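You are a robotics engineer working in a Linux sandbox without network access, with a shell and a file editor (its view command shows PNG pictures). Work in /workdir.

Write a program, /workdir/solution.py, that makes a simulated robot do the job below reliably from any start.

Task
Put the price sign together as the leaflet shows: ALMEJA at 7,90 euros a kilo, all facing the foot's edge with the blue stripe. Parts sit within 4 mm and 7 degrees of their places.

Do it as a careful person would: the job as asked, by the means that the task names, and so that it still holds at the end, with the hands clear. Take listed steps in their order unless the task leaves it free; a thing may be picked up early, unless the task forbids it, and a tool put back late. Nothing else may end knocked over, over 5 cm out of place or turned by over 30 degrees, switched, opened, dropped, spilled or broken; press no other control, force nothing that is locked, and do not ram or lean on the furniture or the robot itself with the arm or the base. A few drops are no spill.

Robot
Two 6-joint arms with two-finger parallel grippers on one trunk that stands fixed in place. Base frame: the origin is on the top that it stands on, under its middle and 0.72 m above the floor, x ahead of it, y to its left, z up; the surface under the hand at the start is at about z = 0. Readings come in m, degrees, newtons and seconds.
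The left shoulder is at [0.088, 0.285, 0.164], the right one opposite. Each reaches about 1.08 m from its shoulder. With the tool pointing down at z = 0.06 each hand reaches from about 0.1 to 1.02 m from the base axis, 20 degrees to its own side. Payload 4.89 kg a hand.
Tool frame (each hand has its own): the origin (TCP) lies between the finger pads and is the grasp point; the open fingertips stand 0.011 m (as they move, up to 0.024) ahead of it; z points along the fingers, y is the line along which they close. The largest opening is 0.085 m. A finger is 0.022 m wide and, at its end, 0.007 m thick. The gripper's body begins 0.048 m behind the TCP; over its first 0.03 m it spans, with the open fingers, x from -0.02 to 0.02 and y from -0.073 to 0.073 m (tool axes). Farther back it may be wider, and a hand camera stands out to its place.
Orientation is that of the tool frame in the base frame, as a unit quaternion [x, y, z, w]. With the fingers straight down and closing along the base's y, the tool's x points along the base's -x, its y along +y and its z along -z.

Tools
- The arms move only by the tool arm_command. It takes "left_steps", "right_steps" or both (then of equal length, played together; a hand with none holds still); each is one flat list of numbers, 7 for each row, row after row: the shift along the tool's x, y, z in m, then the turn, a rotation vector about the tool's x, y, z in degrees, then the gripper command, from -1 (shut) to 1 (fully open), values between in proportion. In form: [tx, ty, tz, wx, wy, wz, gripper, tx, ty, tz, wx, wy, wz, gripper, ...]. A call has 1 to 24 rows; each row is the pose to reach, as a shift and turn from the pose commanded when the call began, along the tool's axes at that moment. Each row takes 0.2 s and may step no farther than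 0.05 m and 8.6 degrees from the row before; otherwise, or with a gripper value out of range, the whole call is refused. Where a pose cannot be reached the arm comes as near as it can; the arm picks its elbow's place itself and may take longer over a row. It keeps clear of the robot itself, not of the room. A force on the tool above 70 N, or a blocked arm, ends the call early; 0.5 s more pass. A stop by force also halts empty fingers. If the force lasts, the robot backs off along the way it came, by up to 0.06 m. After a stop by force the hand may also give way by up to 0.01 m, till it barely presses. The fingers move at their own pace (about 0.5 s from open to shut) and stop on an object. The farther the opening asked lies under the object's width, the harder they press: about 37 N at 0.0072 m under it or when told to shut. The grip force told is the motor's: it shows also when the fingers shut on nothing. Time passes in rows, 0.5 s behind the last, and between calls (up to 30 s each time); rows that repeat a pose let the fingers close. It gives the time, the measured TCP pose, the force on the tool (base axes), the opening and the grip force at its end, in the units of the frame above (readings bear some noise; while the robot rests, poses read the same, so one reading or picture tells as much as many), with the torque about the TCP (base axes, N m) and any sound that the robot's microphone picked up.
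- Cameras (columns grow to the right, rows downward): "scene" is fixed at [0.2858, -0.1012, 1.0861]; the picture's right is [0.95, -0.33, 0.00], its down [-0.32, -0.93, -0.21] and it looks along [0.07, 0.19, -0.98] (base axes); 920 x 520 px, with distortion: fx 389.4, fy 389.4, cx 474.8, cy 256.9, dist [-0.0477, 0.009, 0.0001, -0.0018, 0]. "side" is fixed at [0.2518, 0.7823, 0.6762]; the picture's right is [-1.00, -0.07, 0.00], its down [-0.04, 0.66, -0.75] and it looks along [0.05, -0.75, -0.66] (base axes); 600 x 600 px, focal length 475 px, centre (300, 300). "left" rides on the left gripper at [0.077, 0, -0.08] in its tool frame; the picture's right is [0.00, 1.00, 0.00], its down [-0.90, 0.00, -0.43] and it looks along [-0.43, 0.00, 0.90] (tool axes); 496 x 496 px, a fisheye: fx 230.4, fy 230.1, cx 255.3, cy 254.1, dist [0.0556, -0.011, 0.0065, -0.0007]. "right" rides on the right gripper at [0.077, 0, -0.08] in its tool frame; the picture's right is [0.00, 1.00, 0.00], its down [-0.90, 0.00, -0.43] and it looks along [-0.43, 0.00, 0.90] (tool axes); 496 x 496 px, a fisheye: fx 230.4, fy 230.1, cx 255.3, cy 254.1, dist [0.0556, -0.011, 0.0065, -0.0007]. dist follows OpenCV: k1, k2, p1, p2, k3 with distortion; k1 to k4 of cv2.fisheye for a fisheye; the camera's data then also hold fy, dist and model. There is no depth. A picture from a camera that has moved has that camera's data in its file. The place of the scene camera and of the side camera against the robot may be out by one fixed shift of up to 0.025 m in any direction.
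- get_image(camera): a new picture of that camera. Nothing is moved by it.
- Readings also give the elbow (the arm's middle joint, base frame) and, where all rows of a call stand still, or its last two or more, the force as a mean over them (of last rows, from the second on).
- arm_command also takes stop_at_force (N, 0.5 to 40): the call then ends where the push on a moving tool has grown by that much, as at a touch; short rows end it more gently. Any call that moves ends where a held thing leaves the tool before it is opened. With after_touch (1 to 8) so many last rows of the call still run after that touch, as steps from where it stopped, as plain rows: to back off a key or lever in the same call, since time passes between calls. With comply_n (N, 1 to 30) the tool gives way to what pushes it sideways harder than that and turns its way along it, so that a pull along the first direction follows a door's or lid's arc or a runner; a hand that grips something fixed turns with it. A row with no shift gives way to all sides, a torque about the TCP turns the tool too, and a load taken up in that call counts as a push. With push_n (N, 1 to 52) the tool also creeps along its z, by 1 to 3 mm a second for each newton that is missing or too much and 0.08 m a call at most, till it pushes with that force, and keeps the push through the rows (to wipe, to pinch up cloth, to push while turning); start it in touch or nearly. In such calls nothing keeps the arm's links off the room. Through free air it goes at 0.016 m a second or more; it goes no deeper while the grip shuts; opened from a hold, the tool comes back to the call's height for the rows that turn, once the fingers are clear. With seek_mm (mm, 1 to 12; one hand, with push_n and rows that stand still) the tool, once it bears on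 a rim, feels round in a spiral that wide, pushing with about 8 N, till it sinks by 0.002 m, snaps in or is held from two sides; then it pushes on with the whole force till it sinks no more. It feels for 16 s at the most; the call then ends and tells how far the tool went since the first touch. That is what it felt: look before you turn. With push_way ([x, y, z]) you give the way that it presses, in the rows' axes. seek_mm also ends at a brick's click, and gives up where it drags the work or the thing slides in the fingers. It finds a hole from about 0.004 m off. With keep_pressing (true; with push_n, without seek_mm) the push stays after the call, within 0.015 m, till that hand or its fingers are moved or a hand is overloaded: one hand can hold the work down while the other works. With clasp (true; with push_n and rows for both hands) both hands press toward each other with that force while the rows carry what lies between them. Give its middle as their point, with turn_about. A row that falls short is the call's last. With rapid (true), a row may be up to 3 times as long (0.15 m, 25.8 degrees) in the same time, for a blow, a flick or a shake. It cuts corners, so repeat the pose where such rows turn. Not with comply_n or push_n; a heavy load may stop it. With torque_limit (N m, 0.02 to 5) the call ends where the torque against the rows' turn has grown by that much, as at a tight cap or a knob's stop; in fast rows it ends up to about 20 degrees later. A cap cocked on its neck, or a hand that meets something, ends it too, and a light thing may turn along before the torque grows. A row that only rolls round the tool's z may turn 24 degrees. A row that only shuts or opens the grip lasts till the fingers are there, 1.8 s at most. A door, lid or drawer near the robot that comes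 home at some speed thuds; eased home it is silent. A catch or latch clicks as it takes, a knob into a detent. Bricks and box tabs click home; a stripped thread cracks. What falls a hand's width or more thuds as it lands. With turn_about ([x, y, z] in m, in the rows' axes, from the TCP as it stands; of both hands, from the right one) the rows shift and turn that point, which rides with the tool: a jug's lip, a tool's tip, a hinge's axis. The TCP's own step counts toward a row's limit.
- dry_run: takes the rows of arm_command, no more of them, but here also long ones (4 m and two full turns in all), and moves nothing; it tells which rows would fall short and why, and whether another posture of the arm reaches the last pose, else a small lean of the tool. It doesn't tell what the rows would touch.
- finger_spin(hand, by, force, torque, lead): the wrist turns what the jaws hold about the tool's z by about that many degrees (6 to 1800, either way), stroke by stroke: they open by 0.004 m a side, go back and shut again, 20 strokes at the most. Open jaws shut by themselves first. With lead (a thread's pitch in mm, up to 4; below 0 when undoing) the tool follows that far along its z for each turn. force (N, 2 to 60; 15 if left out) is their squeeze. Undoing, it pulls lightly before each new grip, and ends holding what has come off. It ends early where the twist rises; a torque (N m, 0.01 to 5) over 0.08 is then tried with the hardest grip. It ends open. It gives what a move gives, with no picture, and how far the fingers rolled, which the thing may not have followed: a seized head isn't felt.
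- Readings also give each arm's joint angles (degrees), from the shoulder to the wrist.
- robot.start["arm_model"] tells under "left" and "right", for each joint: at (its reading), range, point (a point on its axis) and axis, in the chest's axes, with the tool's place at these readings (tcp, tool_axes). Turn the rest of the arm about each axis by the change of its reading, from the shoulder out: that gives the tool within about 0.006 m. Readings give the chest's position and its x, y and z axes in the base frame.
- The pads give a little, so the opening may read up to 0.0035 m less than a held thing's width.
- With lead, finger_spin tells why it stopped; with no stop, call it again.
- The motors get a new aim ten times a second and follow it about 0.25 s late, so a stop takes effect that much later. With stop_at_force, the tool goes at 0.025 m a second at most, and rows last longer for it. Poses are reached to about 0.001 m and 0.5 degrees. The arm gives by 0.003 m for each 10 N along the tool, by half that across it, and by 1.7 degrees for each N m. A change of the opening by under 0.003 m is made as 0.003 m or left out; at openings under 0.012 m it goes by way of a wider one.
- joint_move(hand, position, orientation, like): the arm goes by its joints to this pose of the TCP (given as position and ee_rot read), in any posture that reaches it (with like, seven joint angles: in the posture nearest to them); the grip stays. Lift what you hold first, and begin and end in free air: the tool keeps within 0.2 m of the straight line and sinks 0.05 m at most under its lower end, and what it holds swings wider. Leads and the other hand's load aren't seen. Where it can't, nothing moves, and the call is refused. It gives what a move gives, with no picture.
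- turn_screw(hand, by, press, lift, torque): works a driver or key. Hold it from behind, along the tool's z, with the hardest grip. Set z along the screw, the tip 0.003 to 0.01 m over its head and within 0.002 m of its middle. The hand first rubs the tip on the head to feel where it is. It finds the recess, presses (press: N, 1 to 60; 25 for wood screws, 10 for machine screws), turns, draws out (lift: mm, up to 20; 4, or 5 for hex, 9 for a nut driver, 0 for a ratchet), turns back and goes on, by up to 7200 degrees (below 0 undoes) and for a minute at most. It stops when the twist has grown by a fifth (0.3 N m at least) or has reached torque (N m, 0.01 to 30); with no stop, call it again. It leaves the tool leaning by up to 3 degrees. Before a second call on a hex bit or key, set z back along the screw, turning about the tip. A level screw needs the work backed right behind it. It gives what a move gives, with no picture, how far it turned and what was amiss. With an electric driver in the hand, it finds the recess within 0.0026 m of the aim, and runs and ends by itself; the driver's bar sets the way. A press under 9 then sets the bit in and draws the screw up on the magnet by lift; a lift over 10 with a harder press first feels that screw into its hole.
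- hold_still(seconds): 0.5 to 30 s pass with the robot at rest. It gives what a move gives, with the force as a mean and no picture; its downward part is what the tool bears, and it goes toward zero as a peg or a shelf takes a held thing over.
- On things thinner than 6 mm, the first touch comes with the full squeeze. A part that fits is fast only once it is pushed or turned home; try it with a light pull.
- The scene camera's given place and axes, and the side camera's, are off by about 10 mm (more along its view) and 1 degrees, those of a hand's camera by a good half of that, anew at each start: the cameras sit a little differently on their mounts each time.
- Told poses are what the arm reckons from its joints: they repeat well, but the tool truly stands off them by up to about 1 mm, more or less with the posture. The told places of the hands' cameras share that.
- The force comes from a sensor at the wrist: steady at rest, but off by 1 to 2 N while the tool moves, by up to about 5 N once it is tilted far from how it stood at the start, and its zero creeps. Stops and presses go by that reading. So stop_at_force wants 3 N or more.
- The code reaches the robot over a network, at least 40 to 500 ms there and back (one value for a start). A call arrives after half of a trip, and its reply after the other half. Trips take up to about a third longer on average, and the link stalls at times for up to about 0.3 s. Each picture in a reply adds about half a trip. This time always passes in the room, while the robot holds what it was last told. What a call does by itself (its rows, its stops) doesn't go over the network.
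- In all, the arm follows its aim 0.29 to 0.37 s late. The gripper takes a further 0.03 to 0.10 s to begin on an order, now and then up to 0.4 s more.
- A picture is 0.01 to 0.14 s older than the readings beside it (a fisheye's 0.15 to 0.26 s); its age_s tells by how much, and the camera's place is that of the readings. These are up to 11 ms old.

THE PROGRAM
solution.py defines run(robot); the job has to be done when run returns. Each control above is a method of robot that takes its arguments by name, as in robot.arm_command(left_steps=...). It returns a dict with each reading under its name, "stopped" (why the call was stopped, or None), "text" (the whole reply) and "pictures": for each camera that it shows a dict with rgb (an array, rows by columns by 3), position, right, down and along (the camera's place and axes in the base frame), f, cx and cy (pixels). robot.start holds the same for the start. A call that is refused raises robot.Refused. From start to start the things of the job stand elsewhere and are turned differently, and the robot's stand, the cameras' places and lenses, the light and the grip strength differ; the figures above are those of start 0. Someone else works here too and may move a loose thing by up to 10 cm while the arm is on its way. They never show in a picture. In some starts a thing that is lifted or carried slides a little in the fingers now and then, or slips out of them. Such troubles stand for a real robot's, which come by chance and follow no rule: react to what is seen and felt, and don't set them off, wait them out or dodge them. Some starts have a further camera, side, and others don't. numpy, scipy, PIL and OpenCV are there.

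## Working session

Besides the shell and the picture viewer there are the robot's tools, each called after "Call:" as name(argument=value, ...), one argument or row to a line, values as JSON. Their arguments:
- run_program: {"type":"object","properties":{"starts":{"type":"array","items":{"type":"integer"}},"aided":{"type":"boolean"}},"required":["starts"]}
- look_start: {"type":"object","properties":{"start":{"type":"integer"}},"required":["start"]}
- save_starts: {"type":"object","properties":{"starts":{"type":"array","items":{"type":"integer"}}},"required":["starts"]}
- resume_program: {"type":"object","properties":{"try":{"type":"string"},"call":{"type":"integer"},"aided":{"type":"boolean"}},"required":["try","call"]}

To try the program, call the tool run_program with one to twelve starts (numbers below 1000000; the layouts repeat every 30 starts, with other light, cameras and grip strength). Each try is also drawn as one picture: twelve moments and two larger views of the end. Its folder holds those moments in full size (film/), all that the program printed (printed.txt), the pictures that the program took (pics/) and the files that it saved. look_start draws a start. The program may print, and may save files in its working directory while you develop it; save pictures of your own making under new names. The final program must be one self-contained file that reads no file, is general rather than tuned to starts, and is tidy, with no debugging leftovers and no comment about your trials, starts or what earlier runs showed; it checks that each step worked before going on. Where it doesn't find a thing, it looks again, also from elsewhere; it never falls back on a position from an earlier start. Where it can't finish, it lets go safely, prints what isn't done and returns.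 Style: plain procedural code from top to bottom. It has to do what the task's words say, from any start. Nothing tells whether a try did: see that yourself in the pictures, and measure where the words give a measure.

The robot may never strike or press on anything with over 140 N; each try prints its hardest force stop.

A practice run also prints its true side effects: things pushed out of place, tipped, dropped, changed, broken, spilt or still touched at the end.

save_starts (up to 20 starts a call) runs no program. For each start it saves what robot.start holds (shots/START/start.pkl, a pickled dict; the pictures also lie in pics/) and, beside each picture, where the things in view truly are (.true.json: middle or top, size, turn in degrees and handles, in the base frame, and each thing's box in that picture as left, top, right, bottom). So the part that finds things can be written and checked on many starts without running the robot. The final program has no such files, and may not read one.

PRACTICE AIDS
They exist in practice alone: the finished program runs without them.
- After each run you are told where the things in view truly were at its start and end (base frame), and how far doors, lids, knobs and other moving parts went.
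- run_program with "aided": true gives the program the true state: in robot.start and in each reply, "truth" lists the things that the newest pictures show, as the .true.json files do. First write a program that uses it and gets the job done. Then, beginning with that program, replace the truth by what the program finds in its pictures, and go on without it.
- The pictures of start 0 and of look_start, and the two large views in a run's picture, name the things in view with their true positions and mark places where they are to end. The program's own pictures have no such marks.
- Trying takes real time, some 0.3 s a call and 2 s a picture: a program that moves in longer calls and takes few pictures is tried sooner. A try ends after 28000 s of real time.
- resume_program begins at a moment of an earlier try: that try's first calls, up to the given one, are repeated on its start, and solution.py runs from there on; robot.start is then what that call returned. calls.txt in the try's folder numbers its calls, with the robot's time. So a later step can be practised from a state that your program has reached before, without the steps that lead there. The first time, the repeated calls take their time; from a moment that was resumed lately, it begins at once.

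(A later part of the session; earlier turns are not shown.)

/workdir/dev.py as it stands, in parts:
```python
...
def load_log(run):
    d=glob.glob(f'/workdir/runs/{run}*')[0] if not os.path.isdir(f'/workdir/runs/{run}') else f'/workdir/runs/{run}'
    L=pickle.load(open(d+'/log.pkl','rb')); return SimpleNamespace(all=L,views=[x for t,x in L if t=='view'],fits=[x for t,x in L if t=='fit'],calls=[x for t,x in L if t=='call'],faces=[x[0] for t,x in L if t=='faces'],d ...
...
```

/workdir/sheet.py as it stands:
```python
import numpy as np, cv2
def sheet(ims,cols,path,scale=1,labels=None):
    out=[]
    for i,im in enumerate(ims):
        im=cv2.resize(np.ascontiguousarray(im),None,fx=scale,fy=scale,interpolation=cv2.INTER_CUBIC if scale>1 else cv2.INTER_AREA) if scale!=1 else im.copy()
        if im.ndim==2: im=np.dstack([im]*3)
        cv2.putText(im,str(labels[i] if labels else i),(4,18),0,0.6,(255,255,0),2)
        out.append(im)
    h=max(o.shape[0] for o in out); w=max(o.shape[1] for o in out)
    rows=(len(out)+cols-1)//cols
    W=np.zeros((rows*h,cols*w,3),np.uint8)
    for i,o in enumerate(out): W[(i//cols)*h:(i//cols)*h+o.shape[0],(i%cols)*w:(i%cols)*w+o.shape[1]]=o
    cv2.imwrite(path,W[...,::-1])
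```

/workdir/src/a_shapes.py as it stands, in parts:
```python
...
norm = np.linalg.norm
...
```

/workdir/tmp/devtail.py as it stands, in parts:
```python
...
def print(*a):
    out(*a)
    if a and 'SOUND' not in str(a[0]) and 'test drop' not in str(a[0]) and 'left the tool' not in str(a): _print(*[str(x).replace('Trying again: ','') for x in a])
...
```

```bash
cd /workdir && cat src/a_shapes.py src/e_find.py src/f_view.py
```

```text
"""Puts the price sign together: stem into the foot, holder onto the stem, the ALMEJA plate into
the holder's slot, and the tiles 7, 9, 0 and euro/kg into its pockets.

Every thing is modelled as a set of boxes, and is found by fitting the edges of that model to the
pictures of the two hand cameras. A part is picked with a grip that also suits its place, or else
handed over in the air. The free hand watches each insertion. A pose is a 4 x 4 matrix.
"""
import contextlib
import itertools
from types import SimpleNamespace

import cv2
import numpy as np
from scipy.linalg import block_diag, eigh
from scipy.spatial.transform import Rotation

HANDS = ("left", "right")
OTHER = {"left": "right", "right": "left"}
UP = np.array([0.0, 0.0, 1.0])
inv = np.linalg.inv
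norm = np.linalg.norm


# ---------------------------------------------------------------- poses

def pose(position=(0, 0, 0), axes=np.eye(3)):
    T = np.eye(4)
    T[:3, :3], T[:3, 3] = axes, position
    return T


def shift(x=0.0, y=0.0, z=0.0):
    return pose((x, y, z))


def turn(axis, degrees):
    return pose(axes=Rotation.from_euler(axis, degrees, degrees=True).as_matrix())


def from_twist(twist):
    """The pose for a shift (m) and a rotation vector (rad)."""
    return pose(twist[:3], Rotation.from_rotvec(twist[3:]).as_matrix())


def to_twist(T):
    return np.r_[T[:3, 3], Rotation.from_matrix(T[:3, :3]).as_rotvec()]


def apply(T, points):
    return points @ T[:3, :3].T + T[:3, 3]


def apart(A, B):
    """How far two poses differ, in m and in degrees."""
    twist = to_twist(inv(A) @ B)
    return norm(twist[:3]), np.degrees(norm(twist[3:]))


def close_to(A, B, distance, degrees):
    return bool(np.all(np.less(apart(A, B), (distance, degrees))))


def unit(v):
    return v / np.maximum(norm(v, axis=-1, keepdims=True), 1e-12)


def squared_to(T, direction, pivot):
    """A pose, turned about the pivot so that the nearest of its axes lies along this direction."""
    cosines = direction @ T[:3, :3]
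    k = np.abs(cosines).argmax()
    turning = Rotation.align_vectors([direction], [np.sign(cosines[k]) * T[:3, k]])[0].as_matrix()
    return pose(pivot, turning) @ pose(-pivot) @ T


def grid(*axes):
    return np.array(list(itertools.product(*axes)), float)


# ---------------------------------------------------------------- the things
# A thing's frame: the origin under its middle, x along it, z up, its front toward -y.

def box(length, depth, z0, z1, x=0.0, y=0.0):
    """A box given in mm, as its lowest and its highest corner in m."""
    return np.array([[x - length / 2, y - depth / 2, z0], [x + length / 2, y + depth / 2, z1]]) / 1000


def sleeve(length, depth, wall, z0, z1, x=0.0, y=0.0):
    """The four walls round a hole of this length and depth."""
    return ([box(length + 2 * wall, wall, z0, z1, x, y + s * (depth + wall) / 2) for s in (-1, 1)]
            + [box(wall, depth, z0, z1, x + s * (length + wall) / 2, y) for s in (-1, 1)])


POCKETS_X = (-67.5, -22.5, 22.5, 67.5)
TILE_SLEEVES = grid((-37, 37), (-85, 0, 85))
PLATE_SLEEVES = grid((0,), (10, 95))
STRIPE = box(160, 14, 12.4, 12.5, y=-46.5)
STRIPE_LINE = grid(np.linspace(-0.07, 0.07, 15), [-0.0465], [0.0125])

# The shapes as they look.
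SHAPES = {
    "foot": [box(169.6, 114.4, 0, 11.8)] + sleeve(27, 15, 2.7, 11.8, 40.3, y=7.3),
    "stem": [box(24, 12, 0, 105)],
    "holder": ([box(182, 48, 24, 29.6), box(174.6, 12.8, 29.6, 73.6, y=16.7)]
               + sleeve(27.2, 15, 2.6, 0, 24, y=7.3) + sleeve(153.4, 9.2, 1.6, 29.6, 41.4, y=-17)
               + [wall for x in POCKETS_X for wall in sleeve(33.6, 9.4, 1.7, 73.6, 86, x, 16.7)]),
    "plate": [box(170, 6, 11.5, 46), box(150, 6, 0, 11.5)],
    "tile": [box(41, 6, 13, 65), box(30, 6, 0, 13)],
    "tile block": ([box(140, 220, 0, 12)]
                   + [wall for x, y in TILE_SLEEVES for wall in sleeve(33.6, 9.4, 1.7, 12, 22, x, y)]),
    "plate block": ([box(200, 250, 0, 10), box(21, 10, 10, 40, y=-85)]
                    + [wall for x, y in PLATE_SLEEVES for wall in sleeve(153.4, 8.4, 1.6, 10, 20, x, y)]),
    "leaflet": [box(420, 2, 0, 297)],
}

# The shapes to keep clear of, with their holes filled.
BULKS = dict(SHAPES, **{
    "foot": [box(170, 115, 0, 12), box(32.4, 20.4, 12, 40.3, y=7.3)],
    "holder": SHAPES["holder"][:2] + [box(32.4, 20.2, 0, 24, y=7.3), box(156.6, 12.4, 29.6, 41.4, y=-17),
                                      box(172, 12.8, 73.6, 86, y=16.7)],
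    "tile block": [box(140, 220, 0, 12)] + [box(37, 13, 12, 22, x, y) for x, y in TILE_SLEEVES],
    "plate block": SHAPES["plate block"][:2] + [box(157, 12, 10, 20, x, y) for x, y in PLATE_SLEEVES],
    "leaflet": [box(430, 170, -10, 305, y=80)],
})

# The steps of the leaflet: the part, what takes it, its pose there, and how deep it goes in (m).
STEPS = {
    "stem": ("foot", shift(0, 0.0073, 0.012), 0.028),
    "holder": ("stem", shift(0, -0.0073, 0.081), 0.024),
    "ALMEJA plate": ("holder", shift(0, -0.017, 0.030), 0.012),
    **{f"{glyph} tile": ("holder", shift(x / 1000, 0.0167, 0.074), 0.012)
       for glyph, x in zip(("7", "9", "0", "kg"), POCKETS_X)},
}


def kind_of(name):
    return name if name in SHAPES else name.split()[-1]


BOUNDS = {kind: (np.min(boxes, axis=(0, 1)), np.max(boxes, axis=(0, 1))) for kind, boxes in SHAPES.items()}


def middle_of(name):
    return sum(BOUNDS[kind_of(name)]) / 2


def extent_of(name):
    low, high = BOUNDS[kind_of(name)]
    return high - low


def about_middle(name, T):
    """A move that is given about a thing's middle, in the thing's frame."""
    return pose(middle_of(name)) @ T @ pose(-middle_of(name))


def box_distance(boxes, points):
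    """The signed distance of each point from the nearest box."""
    best = np.full(points.shape[:-1], np.inf)
    for low, high in boxes:
        out = np.abs(points - (low + high) / 2) - (high - low) / 2
        x, y, z = out[..., 0], out[..., 1], out[..., 2]
        outside = np.sqrt(np.maximum(x, 0) ** 2 + np.maximum(y, 0) ** 2 + np.maximum(z, 0) ** 2)
        best = np.minimum(best, outside + np.minimum(np.maximum(np.maximum(x, y), z), 0))
    return best


# ---------------------------------------------------------------- finding things

MAP_STEP = 0.005
MAP_X, MAP_Y = np.arange(-0.05, 0.85, MAP_STEP), np.arange(-0.85, 0.85, MAP_STEP)
COARSE, FINE = (6, 4, 2.5, 1.5, 1), (1.5, 1, 0.7, 0.5)
SLACK = leeway(0.4, 0.06)
MOUNTS = leeway(6, 0.6)
ON_TABLE = leeway(30, 0.01, 0.3, 10)
LOOSE = leeway(15, 15)
SNUG = leeway(1.5, 2)

# The ways in which a thing may rest.
RESTS = {"foot": [np.eye(4)], "tile block": [np.eye(4)], "plate block": [np.eye(4)], "leaflet": [turn("x", -30)],
         "stem": [turn("x", 90), turn("y", 90), np.eye(4)],
         "holder": [turn("x", roll) for roll in range(0, 360, 30)],
         "plate": [turn("x", roll) for roll in (90, -45, 45, 0, 180)],
         "tile": [turn("x", roll) for roll in (90, -45, 45, 135, -135, 0, 180)] + [turn("x", roll) @ turn("y", 90) for roll in (-45, 45, 0)]}
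FLAT = ("foot", "tile block", "plate block")


def from_side(T, *direction):
    """A direction that is given in a thing's frame."""
    return T[:3, :3] @ unit(np.array(direction, float))


def centre_of(cell, name):
    return apply(cell.things[name], middle_of(name))


def colours_at(cell, view, colour, points):
    return sample(view.colours[colour], project(view.lens, apply(inv(camera_of(cell, view)), points)))


def top_view(cell, views, colour, height, things):
    """A map of the level at this height: 1 where the views show the colour. For the pale colours, bare table is -1."""
    points = grid(MAP_X, MAP_Y, [height])
    free = thing_gaps(things, np.c_[points, np.full(len(points), 0.003)]) > 0
    evidence, count = np.zeros(len(points)), np.zeros(len(points))
    for view in views:
        camera = camera_of(cell, view)
        seen = free & (norm(points - camera[:3, 3], axis=1) < 0.65)
        seen[seen] = in_sight(camera, points[seen], view.robot, things)
        evidence[seen] += colours_at(cell, view, colour, points[seen])
        if colour in ("grey", "white"):
            evidence[seen] -= colours_at(cell, view, "table", points[seen])
        count[seen] += 1
    return (evidence / (count + 0.3)).reshape(len(MAP_X), -1).astype(np.float32)


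def footprint_match(level, half, yaw, pool):
    """For each place on a map, by how much a rectangle there stands out from its four sides, pooled into one."""
    count = int((norm(half) + 0.02) / MAP_STEP) + 1
    reach = np.arange(-count, count + 1) * MAP_STEP
    local = (grid(reach, reach) @ turn("z", yaw)[:2, :2]).reshape(len(reach), -1, 2)
    beyond = np.abs(local) - half
    masks = [beyond.max(2) < 0] + [(beyond[..., 1 - k] < 0.002) & (np.abs(side * local[..., k] - half[k] - 0.009) < 0.007)
                                   for k in (0, 1) for side in (-1, 1)]
    inside, *sides = (cv2.filter2D(level, -1, mask / mask.sum(), borderType=cv2.BORDER_CONSTANT) for mask in masks)
    return inside - pool(sides, axis=0)


def guesses(cell, views, name, things, each, floor=0.0):
    """Rough poses of a thing on this floor: for each way to rest, the best matches of its footprint with the top view."""
    kind, colour = kind_of(name), colour_of(name)
    # On a pale block the white plate is only a little brighter, but it is so on all sides.
    pool = np.max if colour == "white" else np.mean
    level = top_view(cell, views, colour, floor + (0.035 if kind == "holder" else 0.006), things)
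    found, yaws = [], np.arange(0, 180, 6)
    for rest in RESTS[kind]:
        corners = apply(rest, np.vstack([grid(*zip(*corner_pair)) for corner_pair in SHAPES[kind]]))
        low, high = corners.min(0), corners.max(0)
        centred = shift(*-(low + high)[:2] / 2, floor - low[2]) @ rest
        matches = np.array([footprint_match(level, (high - low)[:2] / 2, yaw, pool) for yaw in yaws])
        best = matches.max(0)
        for _ in range(each):
            i, j = np.unravel_index(best.argmax(), best.shape)
            found += [shift(MAP_X[i], MAP_Y[j]) @ turn("z", yaws[matches[:, i, j].argmax()] + half_turn) @ centred
                      for half_turn in (0, 180)]
            best[max(i - 6, 0):i + 7, max(j - 6, 0):j + 7] = -9
    return found


def colour_share(cell, views, colour, points, things):
    """How fully these points, each view's own, have this colour, from 0 to 1. It is 1 if none is in sight."""
    matches = [match for view, own in zip(views, points)
               for match in colours_at(cell, view, colour, own)[in_sight(camera_of(cell, view), own, view.robot, things)]]
    return ramp(np.mean(matches), 0.1, 0.6) if matches else 1


def agreement(cell, views, name, things):
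    """How well the views bear out a thing's pose, from 0 to 1, by its edges and by its colour: on the whole,
    for the direction in which it is borne out least, and as one score. Also the count of edge points in sight."""
    supported, possible, showing, within = np.zeros((3, 3)), np.zeros((3, 3)), [], []
    for view in views:
        points, _, across, outline = edges = visible_edges(cell, view, name, things)
        if len(points) > 5:
            found, strength, by_thing, _ = edge_evidence(cell, view, name, things[name], edges, 1.0)
            ways = unit(by_thing[:, :3])
            supported += ways.T * (strength * np.exp(-0.5 * found ** 2)).max(1) @ ways
            possible += ways.T * np.where(outline, 1, 0.4) @ ways
            showing.append(view)
            within.append(apply(things[name], (points - 0.0025 * across)[outline]))
    # Colour tells nothing of the stem and the foot, which mirror what is round them, or of the plate in the holder's shade.
    telling = name not in {"stem", "foot"} | cell.seated & {"ALMEJA plate"}
    colour = colour_share(cell, showing, colour_of(name), within, without(things, name)) if telling else 1
    whole = np.trace(supported) / (np.trace(possible) + 12)
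    least = max(eigh(supported + 3 * whole * np.eye(3), possible + 3 * np.eye(3))[0][0], 0)
    return SimpleNamespace(whole=colour * whole, least=colour * least, score=colour * np.sqrt(whole * least), points=np.trace(possible))


def best_views(cell, views, name, things, count):
    """The views that show most of a thing."""
    return sorted(views, key=lambda view: -len(visible_edges(cell, view, name, things)[0]))[:count]


def score_of(cell, views, name):
    return agreement(cell, best_views(cell, views, name, cell.things, 4), name, cell.things).score


def placed(things, name, T):
    """The things with one of them at a new pose. The foot and the blocks take along the parts that are on them."""
    riders = {}
    if name in FLAT and name in things:
        for part, part_pose in without(things, *FLAT, "leaflet").items():
            local = inv(things[name]) @ part_pose
            if np.all(np.abs(apply(local, middle_of(part))[:2]) < extent_of(name)[:2] / 2):
                riders[part] = T @ local
    return {**things, **riders, name: T}


def gaps_round(name, things):
    """The gaps between a part and the table, and the nearest other thing. They are below 0 where they overlap."""
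    hollow = np.c_[EDGES["holder"][:, :3], np.zeros(len(EDGES["holder"]))]
    balls = moved(things[name], hollow if name == "holder" else part_balls(name))
    solids = dict(SHAPES, leaflet=[box(400, 150, 0, 297, y=80)])
    return ((balls[:, 2] - balls[:, 3]).min(),
            min((box_distance(solids[kind_of(other)], apply(inv(T), balls[:, :3])) - balls[:, 3]).min()
                for other, T in without(things, name).items()))


def best_fit(cell, views, name, things, poses, spread, blurs):
    """Fits a thing from each of these poses. Returns the best score and its pose. A part that is not held must neither
    float nor reach into something else. The foot must show its stripe, and have the holder above it once that is on."""
    results = [(0, None)]
    for T in poses:
        trial = placed(things, name, T)
        near = best_views(cell, views, name, trial, 4)
        fit(cell, near, trial, {name: spread}, blurs)
        score = agreement(cell, near, name, trial).score
        if name == "foot" and "holder" in cell.seated:
            on_top = placed(things, name, trial[name])
            score = (score + best_fit(cell, views, "holder", on_top, [on_top["holder"]], SNUG, COARSE[1:])[0]) / 2
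        elif name == "foot":
            score *= colour_share(cell, near, "blue", [apply(trial[name], STRIPE_LINE)] * len(near), trial)
        elif name not in (*FLAT, "leaflet", *in_hands(cell)):
            gap = min(gaps_round(name, trial))
            score *= ramp(gap, -0.008, -0.004) * ramp(gap, 0.012, 0.005)
        results.insert(-1, (score, trial[name]))
    return max(results, key=lambda result: result[0])


def settle(cell, views, name):
    """A small part that leans on nothing lies flat on the table, unless the views speak clearly against that."""
    T = cell.things[name]
    if name != "holder" and gaps_round(name, resting(cell))[1] > 0.004:
        flat = squared_to(T, UP, centre_of(cell, name))
        flat[2, 3] += np.abs(flat[2, :3]) @ extent_of(name) / 2 - centre_of(cell, name)[2]
        score, flat = best_fit(cell, views, name, cell.things, [flat], leeway(3, 0.01, 0.7, 3), (2.5, *FINE))
        note("settle", name, score, score_of(cell, views, name), apart(T, flat)[1])
        if score > 0.7 * score_of(cell, views, name):
            cell.things[name] = flat


def upside_down(cell, views, name):
    """A plate or tile looks much the same with its tab at the other end. Returns that pose if it fits better, else None."""
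    T, spread = cell.things[name], leeway(1.5, 2, 1)
    heights = middle_of(name)[2], SHAPES[kind_of(name)][0][:, 2].mean()
    as_it_is = best_fit(cell, views, name, cell.things, [T], spread, (2.5, *FINE))[0]
    score, over = best_fit(cell, views, name, cell.things, [T @ shift(z=2 * z) @ turn("y", 180) for z in heights], spread, (2.5, *FINE))
    note("wayup", name, as_it_is, score)
    return over if score > as_it_is + 0.025 else None


# ---------------------------------------------------------------- looking round

# Tool poses whose camera has the origin in the upper middle of its picture, clear of the fingers.
VIEWPOINTS = np.array([turn("z", azimuth) @ turn("x", -90 - elevation) @ shift(z=-distance) @ turn("z", roll)
                       @ turn("x", -aim) @ inv(CAMERA_ON_TOOL)
                       for azimuth, elevation, distance, roll, aim
                       in grid(range(0, 360, 20), (20, 35, 50, 65, 80), (0.16, 0.2, 0.25, 0.31), (0, -45, 45, -90, 90, 180), (0, 22))])
VIEWPOINTS = VIEWPOINTS[VIEWPOINTS[:, 2, 2] < -0.35]


def look_at(cell, hand, name, target, sides, distance=0.16, other_way=()):
    """Takes a picture of a thing round the target point, from a free place as near as can be to one of these
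    sides and this distance. The hand stays clear of the other one, also at the poses of other_way."""
    tools = shift(*target) @ VIEWPOINTS
    eyes = (tools @ CAMERA_ON_TOOL)[:, :3, 3] - target
    angles = np.arccos(np.clip(unit(eyes) @ unit(np.array(sides)).T, -1, 1)).min(1)
    costs = angles + 3 * np.maximum(angles - 0.4, 0) + 5 * np.abs(norm(eyes, axis=1) - distance) + 0.4 * (1 + tools[:, 2, 2])
    reachable = [(cost + 0.15 * np.abs(q - cell.joints[hand]).max() + strain(q), T, q)
                 for cost, T in zip(costs, tools) if (q := joints_for(hand, T)) is not None]
    points = apply(cell.things[name], EDGES[kind_of(name)][:, :3])
    points = points[np.argsort(norm(points - target, axis=1))[:len(points) // 2:3]]
    other = OTHER[hand]
    configurations = [cell.joints[other]] + [q for T in other_way if (q := joints_for(other, T)) is not None]
    other_arm = np.vstack([body_balls(other, q, hand_balls(cell, other)) for q in configurations])
    choices = []
    for cost, T, q in sorted(reachable, key=lambda choice: choice[0]):
        if len(choices) < 40 and arm_gaps(hand, [q], hand_balls(cell, hand), resting(cell), other_arm).min() > 0.022:
            robot = np.vstack([other_arm, body_balls(hand, q, hand_balls(cell, hand)), MAST_BALLS])
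            choices.append((cost - 2.5 * in_sight(T @ CAMERA_ON_TOOL, points, robot, resting(cell)).mean(), T))
    for _, T in sorted(choices, key=lambda choice: choice[0])[:24:3]:
        if try_travel(cell, hand, T):
            break
    return look(cell, hand)
```

```bash
cd /workdir && export OMP_NUM_THREADS=1 && cat > s49.py <<'E'
from dev import *
L=load_log('024_start55')
last={}
for c in L.calls:
    if c['truth']:
        for t in c['truth']:
            if 'tile' in t['name'] and 'block' not in t['name'] and 'holder' not in t['name']:
                p=np.array(t.get('middle',t.get('top')))
                if t['name'] not in last or norm(p-last[t['name']])>0.01:
                    print(c['n'],t['name'],p.round(3),t.get('size'),t.get('turn'))
                    last[t['name']]=p
E
python s49.py | awk '$1>395 && $1<545'
```

```text
Traceback (most recent call last):
  File "/workdir/s49.py", line 10, in <module>
    print(c['n'],t['name'],p.round(3),t.get('size'),t.get('turn'))
                           ~~~~~~~^^^
TypeError: unsupported operand type(s) for *: 'NoneType' and 'float'
```

```bash
cd /workdir && export OMP_NUM_THREADS=1 && python - <<'E'
from dev import *
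L=load_log('024_start55')
print([c for c in L.calls if c['truth']][5]['truth'][:2])
E
```

```text
[{'name': 'sign foot', 'centre': [0.244, -0.151, 0.02], 'size': [0.17, 0.115, 0.04], 'yaw': 5.0, 'tilt': 0, 'foot_top_z': [0.0, 0.04]}, {'name': 'sign stem', 'centre': [0.298, -0.265, 0.006], 'size': [0.024, 0.012, 0.105], 'yaw': -93.0, 'tilt': 90, 'foot_top_z': [0.0, 0.012]}]
```

```bash
cd /workdir && export OMP_NUM_THREADS=1 && sed -i "s/t.get('middle',t.get('top'))/t['centre']/; s/t.get('size'),t.get('turn')/t['yaw'],t['tilt']/" s49.py && python s49.py | awk '$1<10 || ($1>395 && $1<545)'
```

```text
5 seven tile [0.328 0.033 0.044] -102.0 0
5 nine tile [0.411 0.015 0.044] -102.0 0
5 zero tile [0.261 0.124 0.044] -102.0 0
5 kilo tile [0.344 0.105 0.044] -102.0 0
5 two tile [0.427 0.087 0.044] -102.0 0
5 four tile [0.245 0.051 0.044] -102.0 0
407 nine tile [0.461 0.058 0.01 ] -13.0 90
407 two tile [0.441 0.156 0.021] -134.0 90
437 zero tile [0.294 0.077 0.015] -86.0 90
439 four tile [ 0.228 -0.019  0.021] -110.0 90
477 zero tile [ 0.22  -0.081  0.029] -85.0 106
479 four tile [ 0.204 -0.013  0.003] -17.0 90
513 four tile [0.299 0.01  0.278] 0.0 46
525 four tile [ 0.265 -0.133  0.269] 5.0 0
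529 four tile [ 0.265 -0.132  0.219] 5.0 1
538 four tile [ 0.264 -0.133  0.199] 5.0 0
```

```bash
cd /workdir && export OMP_NUM_THREADS=1 && cat > s50.py <<'E'
from dev import *
import re
for d in sorted(glob.glob('runs/0[12]*')):
    if not os.path.exists(d+'/log.pkl'): continue
    try: L=load_log(d[5:])
    except Exception as e: print(d,e); continue
    txt=open(d+'/notes.txt').read() if os.path.exists(d+'/notes.txt') else ''
    slips=re.findall(r'the (\w+ ?\w*) slipped',txt); drops=re.findall(r'TEST DROP (.*)',txt)
    first={};ev=[]
    for c in L.calls:
        for t in c['truth'] or []:
            if t['name'] in ('two tile','four tile','mussel name plate'):
                first.setdefault(t['name'],t)
                f=first[t['name']]
                if abs(t['tilt']-f['tilt'])>25 and t['name'] not in [e[0] for e in ev]: ev.append((t['name'],c['n']))
    if slips or ev: print(d[5:],slips,len(drops),ev)
E
python s50.py
```

```text
012_start2 ['0 tile'] 0 []
013_start3 ['9 tile'] 0 []
013_start6 ['holder', 'ALMEJA plate'] 0 []
014_start9 ['ALMEJA plate', '7 tile', '7 tile', '7 tile'] 4 []
016_start17 ['stem', 'ALMEJA plate', 'ALMEJA plate'] 2 []
018_start22 ['7 tile'] 0 []
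018_start29 ['holder'] 0 []
019_start10 ['holder'] 5 []
019_start19 ['9 tile'] 3 []
020_start25 ['ALMEJA plate', '9 tile', 'kg tile'] 5 []
021_start19 ['kg tile'] 5 []
022_start36 ['stem'] 0 []
022_start37 ['stem', 'ALMEJA plate', '7 tile', 'kg tile'] 0 []
023_start39 ['stem', 'ALMEJA plate', 'ALMEJA plate', '0 tile'] 0 []
023_start55 ['9 tile', '9 tile'] 0 []
024_start55 ['stem', 'stem', '0 tile', '0 tile'] 4 [('two tile', 407), ('four tile', 439)]
024_start58 ['stem', 'stem', 'stem'] 5 []
```

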